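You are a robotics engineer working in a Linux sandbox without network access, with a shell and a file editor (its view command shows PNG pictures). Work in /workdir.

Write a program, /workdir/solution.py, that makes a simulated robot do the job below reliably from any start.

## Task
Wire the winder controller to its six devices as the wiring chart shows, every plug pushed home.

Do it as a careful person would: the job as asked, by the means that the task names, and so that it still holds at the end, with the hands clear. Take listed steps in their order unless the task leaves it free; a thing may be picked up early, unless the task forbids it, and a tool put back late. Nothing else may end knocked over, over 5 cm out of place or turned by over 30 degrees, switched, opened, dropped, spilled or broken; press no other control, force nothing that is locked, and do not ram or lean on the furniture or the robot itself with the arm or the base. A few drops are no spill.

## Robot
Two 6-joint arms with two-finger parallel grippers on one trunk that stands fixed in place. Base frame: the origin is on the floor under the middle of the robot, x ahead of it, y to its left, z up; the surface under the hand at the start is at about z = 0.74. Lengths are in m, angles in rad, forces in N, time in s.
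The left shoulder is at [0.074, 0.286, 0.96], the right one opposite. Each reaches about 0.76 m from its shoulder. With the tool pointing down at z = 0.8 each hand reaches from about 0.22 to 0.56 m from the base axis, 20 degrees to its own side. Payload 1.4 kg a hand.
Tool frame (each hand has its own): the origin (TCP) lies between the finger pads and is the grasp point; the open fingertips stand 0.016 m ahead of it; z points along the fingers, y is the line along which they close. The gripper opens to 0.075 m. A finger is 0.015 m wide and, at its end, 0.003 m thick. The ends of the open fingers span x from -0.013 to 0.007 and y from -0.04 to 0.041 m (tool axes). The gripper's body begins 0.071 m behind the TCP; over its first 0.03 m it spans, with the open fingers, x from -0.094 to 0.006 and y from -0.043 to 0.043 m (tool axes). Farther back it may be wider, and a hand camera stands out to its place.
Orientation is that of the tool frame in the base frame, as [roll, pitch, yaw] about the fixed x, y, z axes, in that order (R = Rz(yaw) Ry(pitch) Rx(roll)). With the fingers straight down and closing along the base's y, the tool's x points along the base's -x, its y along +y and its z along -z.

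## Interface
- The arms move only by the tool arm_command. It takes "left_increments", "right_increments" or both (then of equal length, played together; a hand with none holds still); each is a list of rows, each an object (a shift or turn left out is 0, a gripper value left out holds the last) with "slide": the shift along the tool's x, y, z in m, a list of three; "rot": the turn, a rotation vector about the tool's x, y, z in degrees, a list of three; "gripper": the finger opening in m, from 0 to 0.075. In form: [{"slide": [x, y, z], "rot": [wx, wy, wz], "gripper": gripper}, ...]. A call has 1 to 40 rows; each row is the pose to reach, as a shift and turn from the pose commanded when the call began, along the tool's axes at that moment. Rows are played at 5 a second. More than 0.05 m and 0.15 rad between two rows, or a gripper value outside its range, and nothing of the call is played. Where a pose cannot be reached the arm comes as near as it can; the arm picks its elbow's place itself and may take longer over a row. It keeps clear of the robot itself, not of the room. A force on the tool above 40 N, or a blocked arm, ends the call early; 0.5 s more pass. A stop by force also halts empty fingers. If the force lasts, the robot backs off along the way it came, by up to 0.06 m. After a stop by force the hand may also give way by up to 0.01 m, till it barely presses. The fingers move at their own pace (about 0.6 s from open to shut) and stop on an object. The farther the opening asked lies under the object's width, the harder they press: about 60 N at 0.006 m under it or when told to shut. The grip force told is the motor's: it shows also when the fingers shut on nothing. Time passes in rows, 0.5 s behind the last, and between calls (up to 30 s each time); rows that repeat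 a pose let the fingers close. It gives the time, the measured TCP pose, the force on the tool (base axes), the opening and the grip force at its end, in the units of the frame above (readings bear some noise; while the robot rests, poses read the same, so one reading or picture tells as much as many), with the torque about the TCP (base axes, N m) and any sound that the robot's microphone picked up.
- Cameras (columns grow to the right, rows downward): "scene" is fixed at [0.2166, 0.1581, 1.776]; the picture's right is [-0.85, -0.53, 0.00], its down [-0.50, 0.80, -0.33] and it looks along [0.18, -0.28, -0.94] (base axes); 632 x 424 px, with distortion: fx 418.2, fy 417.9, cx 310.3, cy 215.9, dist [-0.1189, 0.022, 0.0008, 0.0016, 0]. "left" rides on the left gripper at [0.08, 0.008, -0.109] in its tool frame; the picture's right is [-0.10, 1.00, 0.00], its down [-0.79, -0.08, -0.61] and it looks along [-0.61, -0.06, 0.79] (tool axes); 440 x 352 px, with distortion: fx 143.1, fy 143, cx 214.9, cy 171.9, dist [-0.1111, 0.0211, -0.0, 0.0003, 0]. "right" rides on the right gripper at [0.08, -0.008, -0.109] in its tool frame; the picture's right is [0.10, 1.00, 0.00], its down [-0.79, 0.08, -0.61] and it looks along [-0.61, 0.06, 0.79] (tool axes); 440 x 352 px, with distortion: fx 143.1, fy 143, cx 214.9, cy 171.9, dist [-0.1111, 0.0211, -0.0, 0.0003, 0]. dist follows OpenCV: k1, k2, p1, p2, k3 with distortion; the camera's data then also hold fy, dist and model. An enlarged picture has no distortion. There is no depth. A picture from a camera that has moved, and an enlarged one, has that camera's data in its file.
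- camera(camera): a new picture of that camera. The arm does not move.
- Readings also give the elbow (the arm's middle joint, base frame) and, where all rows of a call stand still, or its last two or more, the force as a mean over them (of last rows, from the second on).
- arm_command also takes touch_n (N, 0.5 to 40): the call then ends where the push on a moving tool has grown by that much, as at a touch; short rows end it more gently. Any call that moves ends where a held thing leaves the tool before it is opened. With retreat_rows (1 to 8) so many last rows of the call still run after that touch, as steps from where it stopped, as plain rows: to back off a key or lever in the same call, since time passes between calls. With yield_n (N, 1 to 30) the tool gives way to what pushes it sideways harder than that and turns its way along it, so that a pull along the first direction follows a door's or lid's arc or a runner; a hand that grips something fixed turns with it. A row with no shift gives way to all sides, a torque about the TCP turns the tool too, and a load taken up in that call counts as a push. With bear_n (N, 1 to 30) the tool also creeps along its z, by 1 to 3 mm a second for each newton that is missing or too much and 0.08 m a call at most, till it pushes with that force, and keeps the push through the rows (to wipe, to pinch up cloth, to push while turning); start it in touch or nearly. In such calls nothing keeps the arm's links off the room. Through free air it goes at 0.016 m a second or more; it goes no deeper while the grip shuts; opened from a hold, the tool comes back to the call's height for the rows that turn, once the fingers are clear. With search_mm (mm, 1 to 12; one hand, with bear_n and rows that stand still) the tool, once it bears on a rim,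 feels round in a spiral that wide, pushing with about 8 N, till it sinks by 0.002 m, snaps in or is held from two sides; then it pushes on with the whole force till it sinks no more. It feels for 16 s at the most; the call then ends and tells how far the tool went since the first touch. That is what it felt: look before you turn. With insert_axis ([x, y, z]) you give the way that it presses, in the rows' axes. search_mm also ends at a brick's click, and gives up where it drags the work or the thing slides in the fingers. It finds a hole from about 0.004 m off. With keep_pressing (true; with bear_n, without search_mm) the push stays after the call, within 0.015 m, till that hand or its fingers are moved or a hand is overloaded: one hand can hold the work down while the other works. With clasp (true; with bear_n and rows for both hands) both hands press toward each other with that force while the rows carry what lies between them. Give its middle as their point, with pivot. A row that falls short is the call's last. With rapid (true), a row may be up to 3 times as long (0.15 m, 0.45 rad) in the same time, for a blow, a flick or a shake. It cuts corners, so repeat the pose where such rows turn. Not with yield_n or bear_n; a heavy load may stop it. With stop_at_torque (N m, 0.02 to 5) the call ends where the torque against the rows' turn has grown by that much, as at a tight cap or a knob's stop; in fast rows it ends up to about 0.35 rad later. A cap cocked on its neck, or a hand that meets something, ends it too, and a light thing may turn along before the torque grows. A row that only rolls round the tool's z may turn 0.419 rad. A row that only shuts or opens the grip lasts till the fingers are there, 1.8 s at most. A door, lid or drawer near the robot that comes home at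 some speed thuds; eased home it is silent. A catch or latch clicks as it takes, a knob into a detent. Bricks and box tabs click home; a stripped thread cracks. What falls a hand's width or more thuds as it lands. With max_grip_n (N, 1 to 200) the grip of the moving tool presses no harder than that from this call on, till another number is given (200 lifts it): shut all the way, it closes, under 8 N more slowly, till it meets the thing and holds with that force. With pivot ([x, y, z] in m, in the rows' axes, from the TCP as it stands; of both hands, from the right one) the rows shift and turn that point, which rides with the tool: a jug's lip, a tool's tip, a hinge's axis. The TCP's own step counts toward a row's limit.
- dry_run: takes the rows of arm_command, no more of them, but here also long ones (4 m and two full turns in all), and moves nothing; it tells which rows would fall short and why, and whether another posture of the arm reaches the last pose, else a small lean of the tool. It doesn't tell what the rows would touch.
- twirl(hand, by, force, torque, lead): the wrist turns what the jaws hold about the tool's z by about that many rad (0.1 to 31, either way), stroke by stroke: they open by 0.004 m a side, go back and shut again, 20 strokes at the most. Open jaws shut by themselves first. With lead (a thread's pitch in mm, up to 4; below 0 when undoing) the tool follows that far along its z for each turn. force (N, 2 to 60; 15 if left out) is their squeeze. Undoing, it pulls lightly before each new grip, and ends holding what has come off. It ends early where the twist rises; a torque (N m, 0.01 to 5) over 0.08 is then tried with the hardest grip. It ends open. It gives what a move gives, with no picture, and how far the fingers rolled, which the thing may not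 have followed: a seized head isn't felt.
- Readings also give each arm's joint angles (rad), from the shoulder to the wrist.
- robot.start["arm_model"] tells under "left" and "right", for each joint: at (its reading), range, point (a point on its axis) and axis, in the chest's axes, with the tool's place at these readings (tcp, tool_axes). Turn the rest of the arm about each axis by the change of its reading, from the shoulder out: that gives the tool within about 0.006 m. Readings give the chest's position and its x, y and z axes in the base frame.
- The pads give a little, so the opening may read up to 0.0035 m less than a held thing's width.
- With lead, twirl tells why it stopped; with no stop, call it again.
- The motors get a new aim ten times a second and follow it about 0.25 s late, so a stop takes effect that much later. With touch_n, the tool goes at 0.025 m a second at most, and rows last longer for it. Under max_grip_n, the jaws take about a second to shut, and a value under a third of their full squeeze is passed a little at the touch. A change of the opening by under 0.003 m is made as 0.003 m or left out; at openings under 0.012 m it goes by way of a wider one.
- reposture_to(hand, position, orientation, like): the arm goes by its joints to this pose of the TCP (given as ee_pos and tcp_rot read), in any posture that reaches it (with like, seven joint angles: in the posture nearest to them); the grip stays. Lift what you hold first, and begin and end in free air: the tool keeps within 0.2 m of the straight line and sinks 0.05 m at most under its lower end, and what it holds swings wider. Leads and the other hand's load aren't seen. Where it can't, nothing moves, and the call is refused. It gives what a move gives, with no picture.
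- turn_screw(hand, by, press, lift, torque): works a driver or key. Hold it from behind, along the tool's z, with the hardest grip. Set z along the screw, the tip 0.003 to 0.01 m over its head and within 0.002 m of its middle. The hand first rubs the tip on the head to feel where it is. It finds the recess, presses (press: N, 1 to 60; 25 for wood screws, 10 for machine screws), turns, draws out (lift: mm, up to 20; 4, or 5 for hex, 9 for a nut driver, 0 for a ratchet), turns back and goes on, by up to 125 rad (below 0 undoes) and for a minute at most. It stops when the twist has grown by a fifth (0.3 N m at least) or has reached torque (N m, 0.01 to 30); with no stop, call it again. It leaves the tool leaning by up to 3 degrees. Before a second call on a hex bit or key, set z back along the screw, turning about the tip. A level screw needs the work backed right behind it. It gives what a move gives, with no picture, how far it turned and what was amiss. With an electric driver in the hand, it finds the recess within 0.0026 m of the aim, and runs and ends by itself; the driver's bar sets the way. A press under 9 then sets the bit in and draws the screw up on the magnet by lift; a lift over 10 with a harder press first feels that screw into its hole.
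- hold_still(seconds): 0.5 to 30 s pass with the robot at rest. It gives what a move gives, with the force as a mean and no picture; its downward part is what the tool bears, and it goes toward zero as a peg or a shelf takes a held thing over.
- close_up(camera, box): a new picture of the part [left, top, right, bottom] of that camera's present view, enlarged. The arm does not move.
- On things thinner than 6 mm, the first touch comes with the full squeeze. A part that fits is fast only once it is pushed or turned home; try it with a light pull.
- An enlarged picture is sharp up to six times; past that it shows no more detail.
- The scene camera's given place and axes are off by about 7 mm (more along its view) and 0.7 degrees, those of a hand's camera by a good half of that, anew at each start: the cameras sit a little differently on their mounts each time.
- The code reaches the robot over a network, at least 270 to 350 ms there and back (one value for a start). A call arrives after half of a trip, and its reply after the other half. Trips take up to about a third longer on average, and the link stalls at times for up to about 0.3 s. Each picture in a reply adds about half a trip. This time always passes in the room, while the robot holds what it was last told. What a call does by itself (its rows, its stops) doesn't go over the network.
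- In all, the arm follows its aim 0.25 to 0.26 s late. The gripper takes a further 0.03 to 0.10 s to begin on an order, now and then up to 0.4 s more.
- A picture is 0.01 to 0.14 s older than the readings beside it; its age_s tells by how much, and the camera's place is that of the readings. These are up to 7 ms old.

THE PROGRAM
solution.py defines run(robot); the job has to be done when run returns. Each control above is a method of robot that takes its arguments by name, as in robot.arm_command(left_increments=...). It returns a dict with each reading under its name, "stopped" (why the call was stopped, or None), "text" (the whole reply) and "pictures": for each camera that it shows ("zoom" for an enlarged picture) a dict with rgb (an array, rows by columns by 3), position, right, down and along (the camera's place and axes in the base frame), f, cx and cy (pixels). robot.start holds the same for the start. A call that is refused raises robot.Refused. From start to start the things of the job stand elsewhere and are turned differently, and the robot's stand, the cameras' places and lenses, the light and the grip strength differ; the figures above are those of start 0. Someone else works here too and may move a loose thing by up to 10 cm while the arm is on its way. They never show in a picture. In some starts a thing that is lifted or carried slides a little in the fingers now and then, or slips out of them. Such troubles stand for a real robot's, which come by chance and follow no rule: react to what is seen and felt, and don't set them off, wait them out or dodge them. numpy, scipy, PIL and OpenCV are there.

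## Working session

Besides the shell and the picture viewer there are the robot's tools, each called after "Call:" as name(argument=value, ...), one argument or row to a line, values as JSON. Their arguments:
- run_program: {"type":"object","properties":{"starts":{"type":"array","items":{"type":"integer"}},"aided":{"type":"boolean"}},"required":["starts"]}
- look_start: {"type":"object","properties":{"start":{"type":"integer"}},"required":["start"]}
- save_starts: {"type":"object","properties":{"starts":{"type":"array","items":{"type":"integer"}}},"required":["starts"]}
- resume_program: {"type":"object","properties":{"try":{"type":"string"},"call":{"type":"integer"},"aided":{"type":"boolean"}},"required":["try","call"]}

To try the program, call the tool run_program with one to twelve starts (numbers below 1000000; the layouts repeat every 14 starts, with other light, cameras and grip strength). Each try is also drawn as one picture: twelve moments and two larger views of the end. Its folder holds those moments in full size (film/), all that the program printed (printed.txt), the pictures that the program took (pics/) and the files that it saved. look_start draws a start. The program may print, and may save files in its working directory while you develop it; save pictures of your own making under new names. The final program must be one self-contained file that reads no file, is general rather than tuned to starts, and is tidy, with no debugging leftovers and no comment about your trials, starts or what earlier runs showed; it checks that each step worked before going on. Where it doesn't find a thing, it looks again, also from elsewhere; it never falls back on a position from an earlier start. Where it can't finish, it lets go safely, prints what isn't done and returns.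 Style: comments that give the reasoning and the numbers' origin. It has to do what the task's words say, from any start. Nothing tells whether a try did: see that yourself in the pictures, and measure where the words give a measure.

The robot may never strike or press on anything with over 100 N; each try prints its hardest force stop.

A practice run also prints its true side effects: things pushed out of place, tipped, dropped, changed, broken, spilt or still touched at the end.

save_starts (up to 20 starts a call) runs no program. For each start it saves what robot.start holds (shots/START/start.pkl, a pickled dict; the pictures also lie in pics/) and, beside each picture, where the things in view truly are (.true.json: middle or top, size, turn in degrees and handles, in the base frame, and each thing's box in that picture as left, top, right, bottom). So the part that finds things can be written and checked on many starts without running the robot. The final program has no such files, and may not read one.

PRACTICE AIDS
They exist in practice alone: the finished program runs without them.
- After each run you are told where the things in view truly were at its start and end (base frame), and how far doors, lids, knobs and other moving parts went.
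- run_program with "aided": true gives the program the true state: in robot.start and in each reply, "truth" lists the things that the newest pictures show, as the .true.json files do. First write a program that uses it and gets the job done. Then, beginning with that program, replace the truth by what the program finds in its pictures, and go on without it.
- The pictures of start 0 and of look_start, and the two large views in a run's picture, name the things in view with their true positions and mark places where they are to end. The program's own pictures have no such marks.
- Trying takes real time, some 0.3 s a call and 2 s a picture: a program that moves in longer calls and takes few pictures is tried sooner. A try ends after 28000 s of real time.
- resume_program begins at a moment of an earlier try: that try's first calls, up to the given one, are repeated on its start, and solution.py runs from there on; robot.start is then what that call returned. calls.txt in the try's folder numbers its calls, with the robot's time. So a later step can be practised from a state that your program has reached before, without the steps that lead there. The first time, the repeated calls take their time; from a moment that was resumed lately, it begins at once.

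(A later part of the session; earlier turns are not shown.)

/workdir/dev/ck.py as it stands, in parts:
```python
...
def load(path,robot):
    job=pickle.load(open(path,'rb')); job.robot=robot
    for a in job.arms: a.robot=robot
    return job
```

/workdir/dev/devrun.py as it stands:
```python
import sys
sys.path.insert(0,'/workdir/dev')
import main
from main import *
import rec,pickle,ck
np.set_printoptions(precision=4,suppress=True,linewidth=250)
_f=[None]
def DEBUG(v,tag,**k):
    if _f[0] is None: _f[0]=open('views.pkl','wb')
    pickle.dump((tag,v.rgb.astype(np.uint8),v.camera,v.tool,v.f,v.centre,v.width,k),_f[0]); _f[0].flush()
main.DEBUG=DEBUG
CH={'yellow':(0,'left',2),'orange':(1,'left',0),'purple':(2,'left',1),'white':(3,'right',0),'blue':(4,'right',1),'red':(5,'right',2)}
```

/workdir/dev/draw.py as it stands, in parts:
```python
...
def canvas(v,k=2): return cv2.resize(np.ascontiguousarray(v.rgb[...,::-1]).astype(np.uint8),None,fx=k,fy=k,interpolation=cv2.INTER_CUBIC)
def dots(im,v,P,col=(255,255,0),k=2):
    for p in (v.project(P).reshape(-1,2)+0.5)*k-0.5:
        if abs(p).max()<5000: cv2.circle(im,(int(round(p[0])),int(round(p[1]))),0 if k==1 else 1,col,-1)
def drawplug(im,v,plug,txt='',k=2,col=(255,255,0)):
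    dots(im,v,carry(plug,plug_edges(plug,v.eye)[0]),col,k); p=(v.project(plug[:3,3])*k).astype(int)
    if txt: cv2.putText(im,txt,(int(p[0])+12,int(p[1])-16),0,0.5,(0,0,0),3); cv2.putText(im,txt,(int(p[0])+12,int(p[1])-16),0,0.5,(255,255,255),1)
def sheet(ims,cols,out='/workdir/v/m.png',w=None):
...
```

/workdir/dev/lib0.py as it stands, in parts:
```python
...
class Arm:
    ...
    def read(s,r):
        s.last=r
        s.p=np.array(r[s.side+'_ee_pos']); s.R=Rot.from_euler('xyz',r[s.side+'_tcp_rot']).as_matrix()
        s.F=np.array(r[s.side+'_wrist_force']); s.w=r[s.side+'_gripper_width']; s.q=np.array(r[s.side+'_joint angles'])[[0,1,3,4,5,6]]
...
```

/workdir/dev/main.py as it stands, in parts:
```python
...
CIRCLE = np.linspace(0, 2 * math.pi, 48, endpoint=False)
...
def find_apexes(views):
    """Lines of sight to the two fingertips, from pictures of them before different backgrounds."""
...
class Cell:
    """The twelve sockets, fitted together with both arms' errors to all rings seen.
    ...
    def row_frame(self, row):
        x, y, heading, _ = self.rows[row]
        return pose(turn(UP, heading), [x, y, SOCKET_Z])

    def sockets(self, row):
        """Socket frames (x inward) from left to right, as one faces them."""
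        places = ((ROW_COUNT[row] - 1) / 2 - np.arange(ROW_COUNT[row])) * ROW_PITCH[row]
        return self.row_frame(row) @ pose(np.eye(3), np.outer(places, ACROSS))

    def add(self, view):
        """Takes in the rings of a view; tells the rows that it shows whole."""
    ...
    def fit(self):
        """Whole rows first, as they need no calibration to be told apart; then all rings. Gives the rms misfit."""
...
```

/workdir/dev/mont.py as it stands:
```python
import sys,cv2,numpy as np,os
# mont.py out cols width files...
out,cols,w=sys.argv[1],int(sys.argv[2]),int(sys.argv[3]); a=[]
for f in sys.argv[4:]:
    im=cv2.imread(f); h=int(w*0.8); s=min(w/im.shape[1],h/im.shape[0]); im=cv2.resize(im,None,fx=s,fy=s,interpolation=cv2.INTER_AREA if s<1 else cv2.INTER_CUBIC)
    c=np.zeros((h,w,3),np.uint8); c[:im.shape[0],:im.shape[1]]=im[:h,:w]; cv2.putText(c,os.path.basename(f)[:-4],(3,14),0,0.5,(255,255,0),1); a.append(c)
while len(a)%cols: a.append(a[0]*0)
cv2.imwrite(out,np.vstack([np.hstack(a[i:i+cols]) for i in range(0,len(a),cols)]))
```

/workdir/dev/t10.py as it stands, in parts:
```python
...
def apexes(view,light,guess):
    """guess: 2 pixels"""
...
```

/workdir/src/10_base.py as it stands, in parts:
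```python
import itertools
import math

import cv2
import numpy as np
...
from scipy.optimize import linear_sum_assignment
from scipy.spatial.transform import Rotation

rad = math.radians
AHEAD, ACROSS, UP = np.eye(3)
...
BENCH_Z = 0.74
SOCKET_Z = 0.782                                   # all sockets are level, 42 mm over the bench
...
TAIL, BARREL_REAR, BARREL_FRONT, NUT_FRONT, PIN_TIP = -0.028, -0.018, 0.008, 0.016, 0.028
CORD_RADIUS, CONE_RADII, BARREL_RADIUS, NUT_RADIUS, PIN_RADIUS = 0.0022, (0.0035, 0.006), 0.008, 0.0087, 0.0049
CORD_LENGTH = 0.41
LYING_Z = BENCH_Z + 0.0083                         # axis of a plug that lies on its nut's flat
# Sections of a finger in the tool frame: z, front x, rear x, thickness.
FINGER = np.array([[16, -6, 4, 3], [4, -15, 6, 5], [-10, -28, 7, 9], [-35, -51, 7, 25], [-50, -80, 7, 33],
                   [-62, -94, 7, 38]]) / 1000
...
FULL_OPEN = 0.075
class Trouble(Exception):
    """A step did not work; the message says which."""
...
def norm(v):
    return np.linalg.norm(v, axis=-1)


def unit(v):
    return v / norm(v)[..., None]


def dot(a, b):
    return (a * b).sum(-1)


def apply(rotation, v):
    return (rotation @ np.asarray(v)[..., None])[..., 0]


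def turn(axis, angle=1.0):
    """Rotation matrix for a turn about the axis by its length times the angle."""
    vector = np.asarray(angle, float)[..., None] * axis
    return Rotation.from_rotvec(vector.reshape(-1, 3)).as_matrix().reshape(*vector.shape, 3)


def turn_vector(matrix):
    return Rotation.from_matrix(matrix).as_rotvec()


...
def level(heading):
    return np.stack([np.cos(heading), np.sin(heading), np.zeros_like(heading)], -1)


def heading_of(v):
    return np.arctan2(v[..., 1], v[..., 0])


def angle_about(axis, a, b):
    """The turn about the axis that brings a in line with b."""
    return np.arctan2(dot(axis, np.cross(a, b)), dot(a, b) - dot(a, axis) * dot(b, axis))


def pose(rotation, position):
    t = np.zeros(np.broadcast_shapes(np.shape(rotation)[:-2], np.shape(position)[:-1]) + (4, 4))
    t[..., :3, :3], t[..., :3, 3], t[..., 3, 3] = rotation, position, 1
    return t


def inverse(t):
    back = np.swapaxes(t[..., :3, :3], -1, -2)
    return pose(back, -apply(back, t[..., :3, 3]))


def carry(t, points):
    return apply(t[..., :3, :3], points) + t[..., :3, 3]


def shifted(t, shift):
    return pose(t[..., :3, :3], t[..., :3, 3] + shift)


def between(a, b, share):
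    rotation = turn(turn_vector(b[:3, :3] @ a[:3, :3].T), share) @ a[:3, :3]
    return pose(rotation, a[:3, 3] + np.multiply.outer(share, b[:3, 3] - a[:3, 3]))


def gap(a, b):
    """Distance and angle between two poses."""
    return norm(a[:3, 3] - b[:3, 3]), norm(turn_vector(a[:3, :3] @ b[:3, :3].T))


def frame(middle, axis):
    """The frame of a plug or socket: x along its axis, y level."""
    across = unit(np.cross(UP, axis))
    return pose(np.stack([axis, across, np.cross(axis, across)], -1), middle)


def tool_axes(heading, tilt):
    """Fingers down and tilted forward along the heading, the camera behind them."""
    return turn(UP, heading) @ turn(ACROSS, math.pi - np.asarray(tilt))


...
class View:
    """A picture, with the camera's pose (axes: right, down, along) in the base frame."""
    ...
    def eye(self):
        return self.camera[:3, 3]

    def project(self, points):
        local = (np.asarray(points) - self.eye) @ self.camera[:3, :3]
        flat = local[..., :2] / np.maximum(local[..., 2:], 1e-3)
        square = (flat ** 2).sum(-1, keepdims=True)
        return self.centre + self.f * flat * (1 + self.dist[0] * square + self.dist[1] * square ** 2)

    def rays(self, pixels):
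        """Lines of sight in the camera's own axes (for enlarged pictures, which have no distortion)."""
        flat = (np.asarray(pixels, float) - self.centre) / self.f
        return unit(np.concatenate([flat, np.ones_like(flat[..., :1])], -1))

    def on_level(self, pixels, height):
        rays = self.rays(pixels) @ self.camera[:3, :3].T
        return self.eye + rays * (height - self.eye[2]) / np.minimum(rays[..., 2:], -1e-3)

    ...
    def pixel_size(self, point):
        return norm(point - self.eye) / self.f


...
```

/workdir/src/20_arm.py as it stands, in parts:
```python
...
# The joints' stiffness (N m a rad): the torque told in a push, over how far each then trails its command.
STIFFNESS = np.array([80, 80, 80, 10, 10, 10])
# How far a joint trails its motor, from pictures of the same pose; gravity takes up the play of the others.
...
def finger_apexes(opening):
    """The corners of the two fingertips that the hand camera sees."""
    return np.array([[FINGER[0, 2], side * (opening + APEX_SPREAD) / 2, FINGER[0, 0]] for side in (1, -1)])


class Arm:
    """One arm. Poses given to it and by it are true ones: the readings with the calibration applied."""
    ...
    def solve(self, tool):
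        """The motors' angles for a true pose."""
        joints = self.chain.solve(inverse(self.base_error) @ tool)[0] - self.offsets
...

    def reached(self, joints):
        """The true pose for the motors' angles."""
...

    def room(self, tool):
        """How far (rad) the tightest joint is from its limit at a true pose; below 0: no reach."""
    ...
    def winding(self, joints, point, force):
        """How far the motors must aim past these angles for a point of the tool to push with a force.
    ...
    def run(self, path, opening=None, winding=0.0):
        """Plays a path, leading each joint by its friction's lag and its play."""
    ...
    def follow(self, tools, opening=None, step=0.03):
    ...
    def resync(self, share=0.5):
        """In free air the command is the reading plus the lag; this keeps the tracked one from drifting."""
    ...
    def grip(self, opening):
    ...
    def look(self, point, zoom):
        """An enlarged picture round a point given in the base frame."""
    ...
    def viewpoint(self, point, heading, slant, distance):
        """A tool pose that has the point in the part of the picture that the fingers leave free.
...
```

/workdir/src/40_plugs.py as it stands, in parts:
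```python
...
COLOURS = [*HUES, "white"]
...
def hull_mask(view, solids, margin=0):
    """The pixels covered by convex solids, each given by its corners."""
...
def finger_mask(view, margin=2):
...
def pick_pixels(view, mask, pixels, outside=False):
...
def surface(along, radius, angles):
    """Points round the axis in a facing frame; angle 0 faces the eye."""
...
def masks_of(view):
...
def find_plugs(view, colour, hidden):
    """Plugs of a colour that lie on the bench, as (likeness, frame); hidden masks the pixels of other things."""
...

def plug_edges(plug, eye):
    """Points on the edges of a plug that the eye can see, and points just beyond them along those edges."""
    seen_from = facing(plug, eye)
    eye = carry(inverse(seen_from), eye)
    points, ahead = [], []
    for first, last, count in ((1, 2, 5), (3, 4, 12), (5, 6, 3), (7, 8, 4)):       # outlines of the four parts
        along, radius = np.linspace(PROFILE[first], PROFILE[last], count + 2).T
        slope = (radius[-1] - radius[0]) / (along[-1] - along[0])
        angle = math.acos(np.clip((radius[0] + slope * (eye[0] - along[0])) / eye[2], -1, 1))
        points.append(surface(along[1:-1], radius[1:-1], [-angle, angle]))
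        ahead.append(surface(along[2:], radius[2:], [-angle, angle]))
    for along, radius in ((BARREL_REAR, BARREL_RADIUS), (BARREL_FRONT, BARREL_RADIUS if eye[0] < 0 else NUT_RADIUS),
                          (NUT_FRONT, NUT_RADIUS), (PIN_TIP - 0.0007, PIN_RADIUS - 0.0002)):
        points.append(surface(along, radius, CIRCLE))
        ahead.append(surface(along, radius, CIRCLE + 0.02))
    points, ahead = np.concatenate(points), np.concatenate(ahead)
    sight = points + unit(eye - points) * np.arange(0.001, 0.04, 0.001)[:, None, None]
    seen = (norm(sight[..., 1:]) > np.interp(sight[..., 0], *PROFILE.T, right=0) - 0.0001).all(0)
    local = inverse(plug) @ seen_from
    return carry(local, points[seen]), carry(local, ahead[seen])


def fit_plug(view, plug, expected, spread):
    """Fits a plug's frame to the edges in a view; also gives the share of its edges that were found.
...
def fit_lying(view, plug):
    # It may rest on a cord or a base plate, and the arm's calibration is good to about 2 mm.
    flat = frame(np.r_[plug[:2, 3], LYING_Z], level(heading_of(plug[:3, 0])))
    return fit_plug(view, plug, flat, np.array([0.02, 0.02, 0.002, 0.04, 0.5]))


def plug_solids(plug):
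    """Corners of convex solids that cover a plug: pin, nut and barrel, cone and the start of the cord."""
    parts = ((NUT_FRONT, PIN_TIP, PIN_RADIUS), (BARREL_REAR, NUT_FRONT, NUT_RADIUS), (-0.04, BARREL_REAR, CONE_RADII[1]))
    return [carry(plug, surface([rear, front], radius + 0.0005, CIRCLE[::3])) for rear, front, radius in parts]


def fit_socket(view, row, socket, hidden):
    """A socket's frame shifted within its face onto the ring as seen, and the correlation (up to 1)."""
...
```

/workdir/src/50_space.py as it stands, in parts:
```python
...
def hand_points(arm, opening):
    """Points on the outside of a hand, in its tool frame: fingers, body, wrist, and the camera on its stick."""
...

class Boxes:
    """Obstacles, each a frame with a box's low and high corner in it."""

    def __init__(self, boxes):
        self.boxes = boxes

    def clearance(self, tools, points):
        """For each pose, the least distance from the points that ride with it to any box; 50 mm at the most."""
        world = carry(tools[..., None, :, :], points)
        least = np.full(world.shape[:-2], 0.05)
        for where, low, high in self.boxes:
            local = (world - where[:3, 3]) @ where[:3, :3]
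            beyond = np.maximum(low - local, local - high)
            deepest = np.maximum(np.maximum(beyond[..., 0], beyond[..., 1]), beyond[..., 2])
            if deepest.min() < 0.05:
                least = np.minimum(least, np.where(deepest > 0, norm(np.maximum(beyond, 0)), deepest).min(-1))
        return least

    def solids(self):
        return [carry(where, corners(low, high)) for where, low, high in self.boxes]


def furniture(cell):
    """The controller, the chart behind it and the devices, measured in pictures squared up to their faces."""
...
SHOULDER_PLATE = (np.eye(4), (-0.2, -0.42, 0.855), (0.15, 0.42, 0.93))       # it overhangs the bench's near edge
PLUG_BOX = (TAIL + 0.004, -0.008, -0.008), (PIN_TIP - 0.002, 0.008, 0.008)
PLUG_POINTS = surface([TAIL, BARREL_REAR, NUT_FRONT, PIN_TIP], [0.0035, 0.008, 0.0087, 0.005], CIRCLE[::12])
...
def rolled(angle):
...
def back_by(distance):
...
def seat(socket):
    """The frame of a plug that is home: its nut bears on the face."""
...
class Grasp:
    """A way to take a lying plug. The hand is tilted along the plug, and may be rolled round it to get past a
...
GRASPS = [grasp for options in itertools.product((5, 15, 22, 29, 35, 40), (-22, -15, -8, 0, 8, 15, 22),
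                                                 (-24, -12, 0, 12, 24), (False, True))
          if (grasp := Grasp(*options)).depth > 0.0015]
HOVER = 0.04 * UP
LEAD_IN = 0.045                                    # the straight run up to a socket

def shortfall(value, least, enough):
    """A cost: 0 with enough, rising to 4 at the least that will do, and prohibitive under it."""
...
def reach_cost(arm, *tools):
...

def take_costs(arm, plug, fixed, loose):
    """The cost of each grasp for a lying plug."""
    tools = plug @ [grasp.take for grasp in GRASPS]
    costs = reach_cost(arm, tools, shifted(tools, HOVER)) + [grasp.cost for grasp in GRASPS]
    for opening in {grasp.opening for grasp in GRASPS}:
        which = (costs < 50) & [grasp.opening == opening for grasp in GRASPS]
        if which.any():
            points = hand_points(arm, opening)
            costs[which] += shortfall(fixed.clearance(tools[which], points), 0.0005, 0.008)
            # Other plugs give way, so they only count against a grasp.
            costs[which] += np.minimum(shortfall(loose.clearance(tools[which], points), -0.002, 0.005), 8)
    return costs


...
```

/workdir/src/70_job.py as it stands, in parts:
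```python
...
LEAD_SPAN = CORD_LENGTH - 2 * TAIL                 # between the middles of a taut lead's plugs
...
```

```bash
cd /workdir && cat dev/truth.py; cat dev/draw.py; ls shots shots/0 shots/0/pics; python3 -c "
import json
d=json.load(open('shots/0/pics/000_scene.true.json'))
print(json.dumps(d)[:1500])"; ls dev
```

```text
import json,glob,numpy as np
def leads(s):
    out={}
    for f in glob.glob(f'/workdir/shots/{s%14}/pics/*.true.json'):
        for t in json.load(open(f))['things']:
            if t['name'].endswith('lead'): out.setdefault(t['name'].split()[0],{})['c']=np.array(t['corners'])[[0,2]]
            if t['name'].endswith('plug'): out.setdefault(t['name'].split()[0],{}).setdefault('p',{})[tuple(t['centre'])]=t['yaw']+90
    return out
if __name__=='__main__':
    for s in range(14):
        L=leads(s); o=f'{s:2d}'
        for c in ('red','orange','yellow','white','purple','blue'):
            e=L[c]['c']; e=e[np.argsort(-e[:,1])]; o+=' |%s %3d %4d %3d %4d'%(c[0],*(e[:,:2].ravel()*1000))
        print(o,max(p[2] for c in L.values() for p in c.get('p',{})))
from main import *
def canvas(v,k=2): return cv2.resize(np.ascontiguousarray(v.rgb[...,::-1]).astype(np.uint8),None,fx=k,fy=k,interpolation=cv2.INTER_CUBIC)
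def dots(im,v,P,col=(255,255,0),k=2):
    for p in (v.project(P).reshape(-1,2)+0.5)*k-0.5:
        if abs(p).max()<5000: cv2.circle(im,(int(round(p[0])),int(round(p[1]))),0 if k==1 else 1,col,-1)
def drawplug(im,v,plug,txt='',k=2,col=(255,255,0)):
    dots(im,v,carry(plug,plug_edges(plug,v.eye)[0]),col,k); p=(v.project(plug[:3,3])*k).astype(int)
    if txt: cv2.putText(im,txt,(int(p[0])+12,int(p[1])-16),0,0.5,(0,0,0),3); cv2.putText(im,txt,(int(p[0])+12,int(p[1])-16),0,0.5,(255,255,255),1)
def sheet(ims,cols,out='/workdir/v/m.png',w=None):
    h0,w0=max(i.shape[0] for i in ims),max(i.shape[1] for i in ims); A=[]
    for i in ims:
        c=np.zeros((h0,w0,3),np.uint8); c[:i.shape[0],:i.shape[1]]=i; A.append(c)
    while len(A)%cols: A.append(A[0]*0)
    m=np.vstack([np.hstack(A[i:i+cols]) for i in range(0,len(A),cols)])
    if w: m=cv2.resize(m,None,fx=w/m.shape[1],fy=w/m.shape[1],interpolation=cv2.INTER_AREA)
    cv2.imwrite(out,m)
shots:
0
1
10
11
12
13
2
3
4
5
6
7
8
9

shots/0:
pics
start.pkl

shots/0/pics:
000_left.json
000_left.png
000_left.true.json
000_right.json
000_right.png
000_right.true.json
000_scene.json
000_scene.png
000_scene.true.json
{"time_s": 0.0, "things": [{"name": "orange lead", "centre": [0.342, -0.021, 0.743], "corners": [[0.361, -0.227, 0.748], [0.361, -0.227, 0.748], [0.322, 0.185, 0.748], [0.322, 0.185, 0.748]], "top_z": 0.748, "box": [264, 197, 340, 343]}, {"name": "orange plug", "centre": [0.319, 0.212, 0.748], "size": [0.017, 0.017, 0.056], "yaw": 5.0, "tilt": 91, "foot_top_z": [0.74, 0.757], "box": [252, 342, 266, 365]}, {"name": "orange plug", "centre": [0.364, -0.254, 0.748], "size": [0.017, 0.017, 0.056], "yaw": -174.0, "tilt": 91, "foot_top_z": [0.74, 0.757], "box": [337, 178, 349, 197]}, {"name": "purple lead", "centre": [0.52, -0.221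, 0.743], "corners": [[0.567, -0.422, 0.748], [0.567, -0.422, 0.748], [0.473, -0.019, 0.748], [0.473, -0.019, 0.748]], "top_z": 0.748, "box": [259, 107, 311, 239]}, {"name": "purple plug", "centre": [0.467, 0.007, 0.748], "size": [0.017, 0.017, 0.056], "yaw": 13.0, "tilt": 91, "foot_top_z": [0.74, 0.757], "box": [250, 239, 261, 261]}, {"name": "purple plug", "centre": [0.573, -0.448, 0.748], "size": [0.017, 0.017, 0.056], "yaw": -167.0, "tilt": 91, "foot_top_z": [0.74, 0.757]}, {"name": "yellow lead", "centre": [0.425, -0.181, 0.743], "corners": [[0.446, -0.386, 0.748], [0.446, -0.386, 0.748], [0.404, 0.025, 0.748], [0.404, 0.025, 0.748]], "top_z": 0.748, "box": [307, 155, 331, 206]}, {"name": "yellow plug", "centre": [0.401, 0.052, 0.748], "size": [0.017, 0.017, 0.056], "yaw": 6.0, "tilt": 91, "foot_top_z": [0.739, 0.757], "box": [264, 275, 271, 282]}, {"n
__pycache__
build.sh
ck.py
devrun.py
draw.py
exp_head.py
lib0.py
main.py
mont.py
old.py
rec.py
rings0.py
showv.py
t1.py
t10.py
t11.py
t12.py
t13.py
t14.py
t15.py
t16.py
t17.py
t18.py
t19.py
t2.py
t20.py
t21.py
t22.py
t23.py
t24.py
t25.py
t26.py
t3.py
t4.py
t5.py
t6.py
t7.py
t8.py
t9.py
truth.py
```

```bash
cd /workdir && python3 dev/truth.py; python3 - <<'E'
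import json,glob
for s in range(14):
    names={}
    for f in glob.glob(f'shots/{s}/pics/*.true.json'):
        for t in json.load(open(f))['things']:
            if not t['name'].endswith(('plug','lead')): names[t['name']]=t.get('centre')
    print(s,names)
E
grep -l "face" dev/t2*.py; python3 dev/mont.py v/m.png 4 632 $(for s in 0 1 2 3 4 5 6 7 8 9 10 11 12 13; do echo shots/$s/pics/000_scene.png; done)
```

```text
 0 |r 310   84 293 -330 |o 322  185 361 -227 |y 404   25 446 -386 |w 403  172 419 -241 |p 473  -19 567 -422 |b 536  156 518 -257 0.749
 1 |r 251   81 270 -333 |o 285  160 323 -252 |y 335   14 429 -369 |w 366  132 380 -281 |p 431  -56 510 -463 |b 538  191 483 -219 0.748
 2 |r 233  130 209 -283 |o 296  185 277 -229 |y 296   53 316 -361 |w 464  187 355 -212 |p 457   67 374 -337 |b 398  137 425 -274 0.748
 3 |r 244  126 305 -283 |o 326  207 315 -206 |y 354  105 401 -306 |w 464  221 456 -192 |p 438   86 501 -324 |b 533  264 497 -148 0.749
 4 |r 285   50 343 -359 |o 359  180 368 -234 |y 384   88 399 -326 |w 443  141 445 -273 |p 572  162 559 -252 |b 549   49 569 -362 0.749
 5 |r 245  118 233 -296 |o 270  227 290 -187 |y 336  194 342 -219 |w 403  200 388 -213 |p 429   94 494 -312 |b 502  179 447 -230 0.749
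 6 |r 183   76 205 -334 |o 253  169 183 -238 |y 280   31 334 -379 |w 366  143 315 -268 |p 373   48 459 -343 |b 430   89 394 -323 0.749
 7 |r 188   82 217 -331 |o 265  173 252 -241 |y 286   61 301 -353 |w 358  174 348 -240 |p 453   37 419 -374 |b 409  117 455 -289 0.748
 8 |r 288  162 294 -252 |o 349  160 337 -254 |y 400   33 374 -380 |w 539  173 519 -234 |p 453   31 439 -383 |b 556   80 547 -333 0.748
 9 |r 176  101 177 -313 |o 220  183 263 -229 |y 271   30 302 -383 |w 356  123 390 -290 |p 381   31 463 -366 |b 474  193 406 -214 0.748
10 |r 259  114 243 -299 |o 313  100 312 -314 |y 322   25 330 -389 |w 372   68 445 -333 |p 437   54 395 -355 |b 586  207 605 -206 0.749
11 |r 303  107 287 -307 |o 352  176 348 -238 |y 391   41 387 -373 |w 440  138 428 -276 |p 537   37 464 -370 |b 487  176 554 -232 0.748
12 |r 211  156 198 -257 |o 297  234 251 -178 |y 271  112 271 -299 |w 315  127 350 -286 |p 359  105 398 -307 |b 399  115 454 -295 0.749
13 |r 189  109 226 -303 |o 253  155 275 -258 |y 275   82 298 -331 |w 336   64 412 -343 |p 477  151 439 -258 |b 425   31 466 -380 0.749
0 {}
1 {}
2 {}
3 {}
4 {}
5 {}
6 {}
7 {}
8 {}
9 {}
10 {}
11 {}
12 {}
13 {}
```

View /workdir/v/m.png

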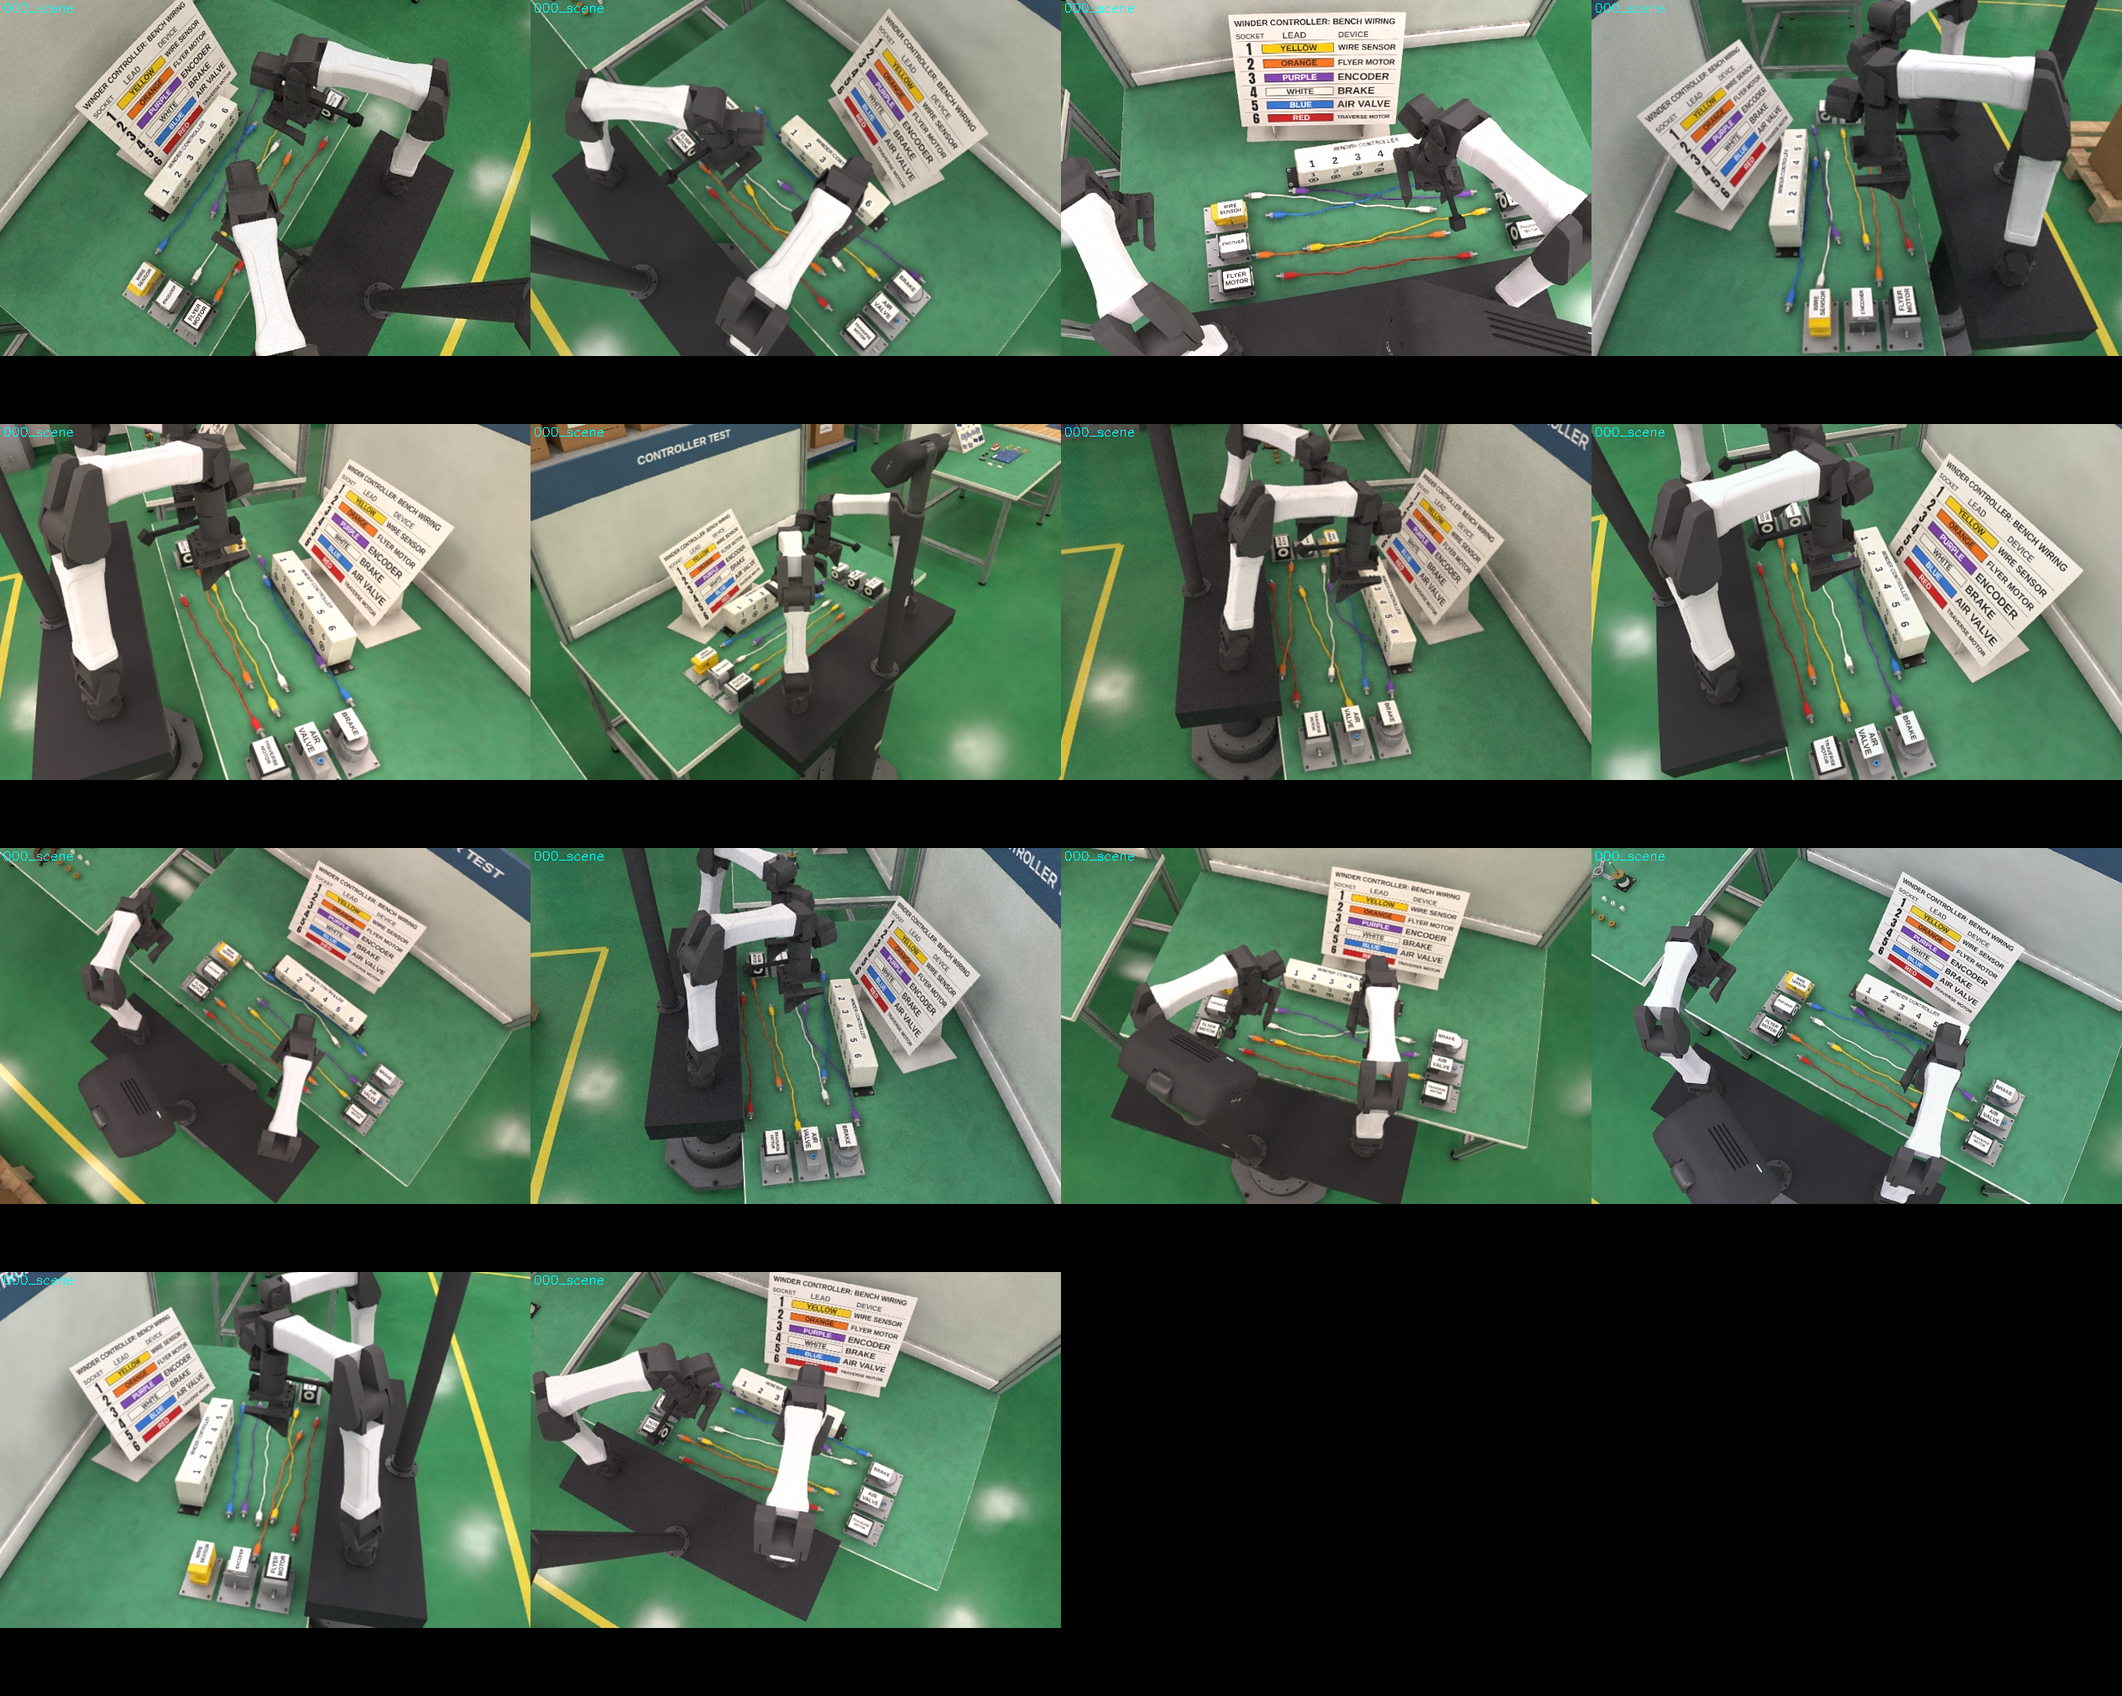

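```bash
cd /workdir && cp -r src src_v1 && sed -i 's/STIFFNESS = np.array(\[80, 80, 80, 10, 10, 10\])/STIFFNESS = np.array([80, 80, 80, 15, 10, 10])/' src/20_arm.py && python3 - <<'E'
import re
p='src/10_base.py'; s=open(p).read()
s=s.replace("import itertools\nimport math\n","import itertools\nimport math\nfrom collections import Counter, namedtuple\n")
s=s.replace("from scipy.spatial.transform import Rotation","from scipy.sparse.csgraph import dijkstra, minimum_spanning_tree\nfrom scipy.spatial.distance import cdist\nfrom scipy.spatial.transform import Rotation")
s=s.replace("CORD_LENGTH = 0.41\n","LEAD_SPAN = 0.466                                  # between the middles of a taut lead's plugs\n")
s=s.replace('''def heading_of(v):''','''def flat(v):
    return v * [1, 1, 0]


def heading_of(v):''')
s=s.replace('''        flat = local[..., :2] / np.maximum(local[..., 2:], 1e-3)
        square = (flat ** 2).sum(-1, keepdims=True)
        return self.centre + self.f * flat * (1 + self.dist[0] * square + self.dist[1] * square ** 2)''','''        slope = local[..., :2] / np.maximum(local[..., 2:], 1e-3)
        square = (slope ** 2).sum(-1, keepdims=True)
        return self.centre + self.f * slope * (1 + self.dist[0] * square + self.dist[1] * square ** 2)''')
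s=s.replace('''        flat = (np.asarray(pixels, float) - self.centre) / self.f
        return unit(np.concatenate([flat, np.ones_like(flat[..., :1])], -1))''','''        slope = (np.asarray(pixels, float) - self.centre) / self.f
        return unit(np.concatenate([slope, np.ones_like(slope[..., :1])], -1))''')
open(p,'w').write(s)
p='src/40_plugs.py'; s=open(p).read()
s=s.replace('''    flat = frame(np.r_[plug[:2, 3], LYING_Z], level(heading_of(plug[:3, 0])))
    return fit_plug(view, plug, flat, np.array''','''    lying = frame(np.r_[plug[:2, 3], LYING_Z], level(heading_of(plug[:3, 0])))
    return fit_plug(view, plug, lying, np.array''')
s=s.replace('''def plug_solids(plug):''','''def plug_solids(plug, margin=0.0005):''').replace("radius + 0.0005, CIRCLE[::3]","radius + margin, CIRCLE[::3]")
open(p,'w').write(s)
E
cat > src/45_cords.py <<'E'
# ---- Cords in pictures -------------------------------------------------------------------
# A cord is stiff and arches from a seated plug: the length along it, and its height over the bench there.
ARCH = (0.0, 0.09, 0.17, 0.24), (SOCKET_Z - BENCH_Z, 0.036, 0.016, CORD_RADIUS)
RAISED_Z = BENCH_Z + 0.008                         # the fingertips can get past a cord that is lower than this


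def cord_labels(view, colour, hidden):
    """The connected patches of a colour, less specks and the thin fringes along other colours."""
    mask = cv2.morphologyEx((masks_of(view)[colour] & ~hidden).astype(np.uint8), cv2.MORPH_CLOSE, np.ones((1, 1)))
    solid = cv2.erode(mask, np.ones((2, 2))) > 0
    _, labels, sizes, _ = cv2.connectedComponentsWithStats(solid.astype(np.uint8))
    return np.where(sizes[labels, cv2.CC_STAT_AREA] >= 8, labels, 0)


def cord_points(view, colour, hidden):
    """Points of a lead as if it lay flat on the bench, one to each 5 mm square."""
    # Erosion by two pixels shifts a patch by half a pixel.
    points = view.on_level(np.argwhere(cord_labels(view, colour, hidden))[:, ::-1] - 0.5, BENCH_Z + CORD_RADIUS)
    _, square, count = np.unique(np.round(points / 0.005), axis=0, return_inverse=True, return_counts=True)
    return np.column_stack([np.bincount(square.ravel(), column, len(count)) / count for column in points.T])


def lengths_along(points, start):
    """How far along a cord each of its points is from the start; hidden stretches are bridged the shortest way."""
    distances = cdist(*[np.vstack([start, points])] * 2) + 1e-6
    links = np.where(distances < 0.014, distances, minimum_spanning_tree(distances).toarray())
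    return dijkstra(links, directed=False, indices=0)[1:]


def raise_arches(points, eyes, seats):
    """Moves a cord's points up their lines of sight to the height that the cord has so near its seated plugs."""
    for _ in range(3 if seats and len(points) else 0):
        height = BENCH_Z + np.interp(np.min([lengths_along(points, seat) for seat in seats], 0), *ARCH)
        points = points + (eyes - points) * ((height - points[:, 2]) / (eyes - points)[:, 2])[:, None]
    return points


def crossed(view, colour, plug, hidden):
    """Whether another cord runs over the plug: 12 mm2 of it show on the plug, and it goes on beside it."""
    inner, outer = (hull_mask(view, plug_solids(plug, margin)[:2]) for margin in (-0.002, 0.004))
    for other in COLOURS:
        if other != colour and masks_of(view)[other][inner].any():
            labels = cord_labels(view, other, hidden)
            on_plug = labels[inner & (labels > 0)]
            if np.isin(on_plug, labels[~outer]).sum() * view.pixel_size(plug[:3, 3]) ** 2 > 12e-6:
                return True
    return False


def straight_stretch(points, near):
    """A frame on the cord near a point, as if a plug lay there; None where the cord isn't plain and flat."""
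    points = points[norm(flat(points - near)) < 0.018]
    if len(points) < 5 or points[:, 2].max() > RAISED_Z:
        return None
    _, spread, axes = np.linalg.svd(flat(points - points.mean(0)) / math.sqrt(len(points)))
    return frame(flat(points.mean(0)) + LYING_Z * UP, axes[0]) if spread[0] > 0.008 and spread[1] < 0.0022 else None


def final_loop(first, second):
    """Where a cord will lie between two seats: a curve that leaves both along their axes, at the cord's length."""
    share = np.linspace(0, 1, 41)[:, None]
    for reach in np.arange(0.05, 0.4, 0.01):
        a, b, c, d = (carry(end, -back * AHEAD) for end, back in ((first, 0), (first, reach), (second, reach), (second, 0)))
        points = (1 - share) ** 3 * a + 3 * share * (1 - share) * ((1 - share) * b + share * c) + share ** 3 * d
        if norm(np.diff(points, axis=0)).sum() > LEAD_SPAN - 0.01:
            break
    return points


E
sed -i 's/    mask = cv2.morphologyEx((masks_of(view)\[colour\] \& ~hidden).astype(np.uint8), cv2.MORPH_CLOSE, np.ones((1, 1)))\n//' src/45_cords.py && python3 - <<'E'
p='/workdir/src/45_cords.py'; s=open(p).read()
s=s.replace('''    mask = cv2.morphologyEx((masks_of(view)[colour] & ~hidden).astype(np.uint8), cv2.MORPH_CLOSE, np.ones((1, 1)))
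    solid = cv2.erode(mask, np.ones((2, 2))) > 0
    _, labels, sizes, _ = cv2.connectedComponentsWithStats(solid.astype(np.uint8))
''','''    mask = cv2.erode((masks_of(view)[colour] & ~hidden).astype(np.uint8), np.ones((2, 2)))
    _, labels, sizes, _ = cv2.connectedComponentsWithStats(mask)
''')
open(p,'w').write(s)
p='/workdir/src/50_space.py'; s=open(p).read()
s=s.replace('''class Boxes:''','''def hand_boxes(arm, opening):
    """The same hand as boxes, the gap between its fingers included, to hold against thin things."""
    steps = np.linspace(FINGER[0, 0], FINGER[-1, 0], 8)
    front, rear, thick = (np.interp(-(steps[1:] + steps[:-1]) / 2, -FINGER[:, 0], FINGER[:, k]) for k in (1, 2, 3))
    side = opening / 2 + thick
    boxes = [*zip(zip(front, -side, steps[1:]), zip(rear, side, steps[:-1])),
             ((-0.094, -0.043, -0.17), (0.006, 0.043, steps[-1])), (arm.mount[:3, 3] - (0.08, 0.012, 0.012), arm.mount[:3, 3] + 0.012)]
    return Boxes([(np.eye(4), low, high) for low, high in boxes])


class Boxes:''')
s=s.replace('''        least = np.full(world.shape[:-2], 0.05)
        for where, low, high in self.boxes:''','''        least = np.full(world.shape[:-2], 0.05)
        for where, low, high in self.boxes if world.size else []:''')
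i=s.index('def take_costs'); 
s=s[:i]+'''def take_costs(arm, plug, grasps, fixed, loose, raised):
    """The cost of each grasp for a lying plug, among fixed boxes, loose plugs and the points of raised cords."""
    tools = plug @ [grasp.take for grasp in grasps]
    costs = reach_cost(arm, tools, shifted(tools, HOVER)) + [grasp.cost for grasp in grasps]
    raised = raised[norm(raised - plug[:3, 3]) < 0.19]
    # What lies over the plug would be lifted with it.
    over = Boxes([(plug, (BARREL_REAR - 0.005, -BARREL_RADIUS, -0.01), (PIN_TIP, BARREL_RADIUS, 0.1))])
    costs += shortfall(over.clearance(np.eye(4), raised), 0.002, 0.012)
    for opening in {grasp.opening for grasp in grasps}:
        which = (costs < 50) & [grasp.opening == opening for grasp in grasps]
        points = hand_points(arm, opening)
        costs[which] += shortfall(fixed.clearance(tools[which], points), 0.0005, 0.008)
        # Other plugs give way, and so does an arch by a few millimetres.
        costs[which] += np.minimum(shortfall(loose.clearance(tools[which], points), -0.002, 0.005), 12)
        costs[which] += 2 * shortfall(hand_boxes(arm, opening).clearance(inverse(tools[which]), raised), -0.003, 0.012)
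    return costs


def push_cost(arm, socket, hold, fixed):
    """The least cost of pushing a plug home that is held so, and the roll round the socket that gives it."""
    rolls = np.radians(np.arange(-35, 36, 5.0))
    before, home = (seat(socket) @ back_by(distance) @ rolled(rolls) @ hold for distance in (LEAD_IN, 0.0))
    costs = reach_cost(arm, before, home) + np.abs(rolls) / rad(20)
    joints = arm.solve(home)
    aims = joints + arm.winding(joints, inverse(hold)[:3, 3], 25 * socket[:3, 0])
    low, high = arm.chain.limits.T
    costs += shortfall(np.minimum(aims - low, high - aims).min(-1), -0.1, 0.1)
    costs += shortfall(fixed.clearance(home, hand_points(arm, 2 * BARREL_RADIUS)), 0.004, 0.013)
    # Far from the shoulder, its friction lets the hand rise and sink by jerks.
    costs += shortfall(-norm(flat(socket[:3, 3] - arm.chain.point[0])), -0.7, -0.45) * 2
    return costs.min(), rolls[costs.argmin()]


def hoisted(arm, over, length):
    """Tool poses that let so much of a lead hang 50 mm clear over places on the bench.

    The arm gets that high only with the hand stretched out, and within 0.2 to 0.5 m of its shoulder.
    """
    out = flat(over - arm.chain.point[0])
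    place = flat(arm.chain.point[0]) + unit(out) * np.clip(norm(out) + HANG_BEHIND, 0.2, 0.5)[..., None]
    return pose(tool_axes(heading_of(out), rad(80)), place + (BENCH_Z + 0.05 + length) * UP)


'''
s=s.replace('''HOVER = 0.04 * UP
''','''CORD_GRASPS = [Grasp(tilt, 0, 0, flipped) for tilt in (0, 10) for flipped in (False, True)]
HOVER = 0.04 * UP
HANG_BEHIND = 0.05                                 # a hoisted cord curves back this far before it hangs straight
''')
open(p,'w').write(s)
E
cat > src/60_bench.py <<'E'
# ---- Looking round and getting about -------------------------------------------------------
# The controller stands ahead of the robot and the devices to both sides: the inward heading of each row.
ROW_HEADING = {"controller": 0.0, "left": rad(90), "right": rad(-90)}
BENCH_MIDDLE = np.array([0.39, -0.08, SOCKET_Z])   # the middle of the hands' reach, as the survey's first aim


class Bench:
    """What is known of the bench, and the moves that keep clear of it."""

    def __init__(self, robot):
        self.robot = robot
        self.left, self.right = self.arms = [Arm(robot, side) for side in ("left", "right")]
        self.cell = Cell(self.arms)
        self.lying = {colour: [] for colour in COLOURS}    # frames of the loose plugs that have been seen
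        self.cords = {}                                    # colour -> points along that lead
        self.seated = {}                                   # (row, place in the row) -> colour

    def socket(self, name):
        return self.cell.sockets(name[0])[name[1]]

    def seats(self, colour):
        return [seat(self.socket(name))[:3, 3] for name in self.seated if self.seated[name] == colour]

    def fixed(self):
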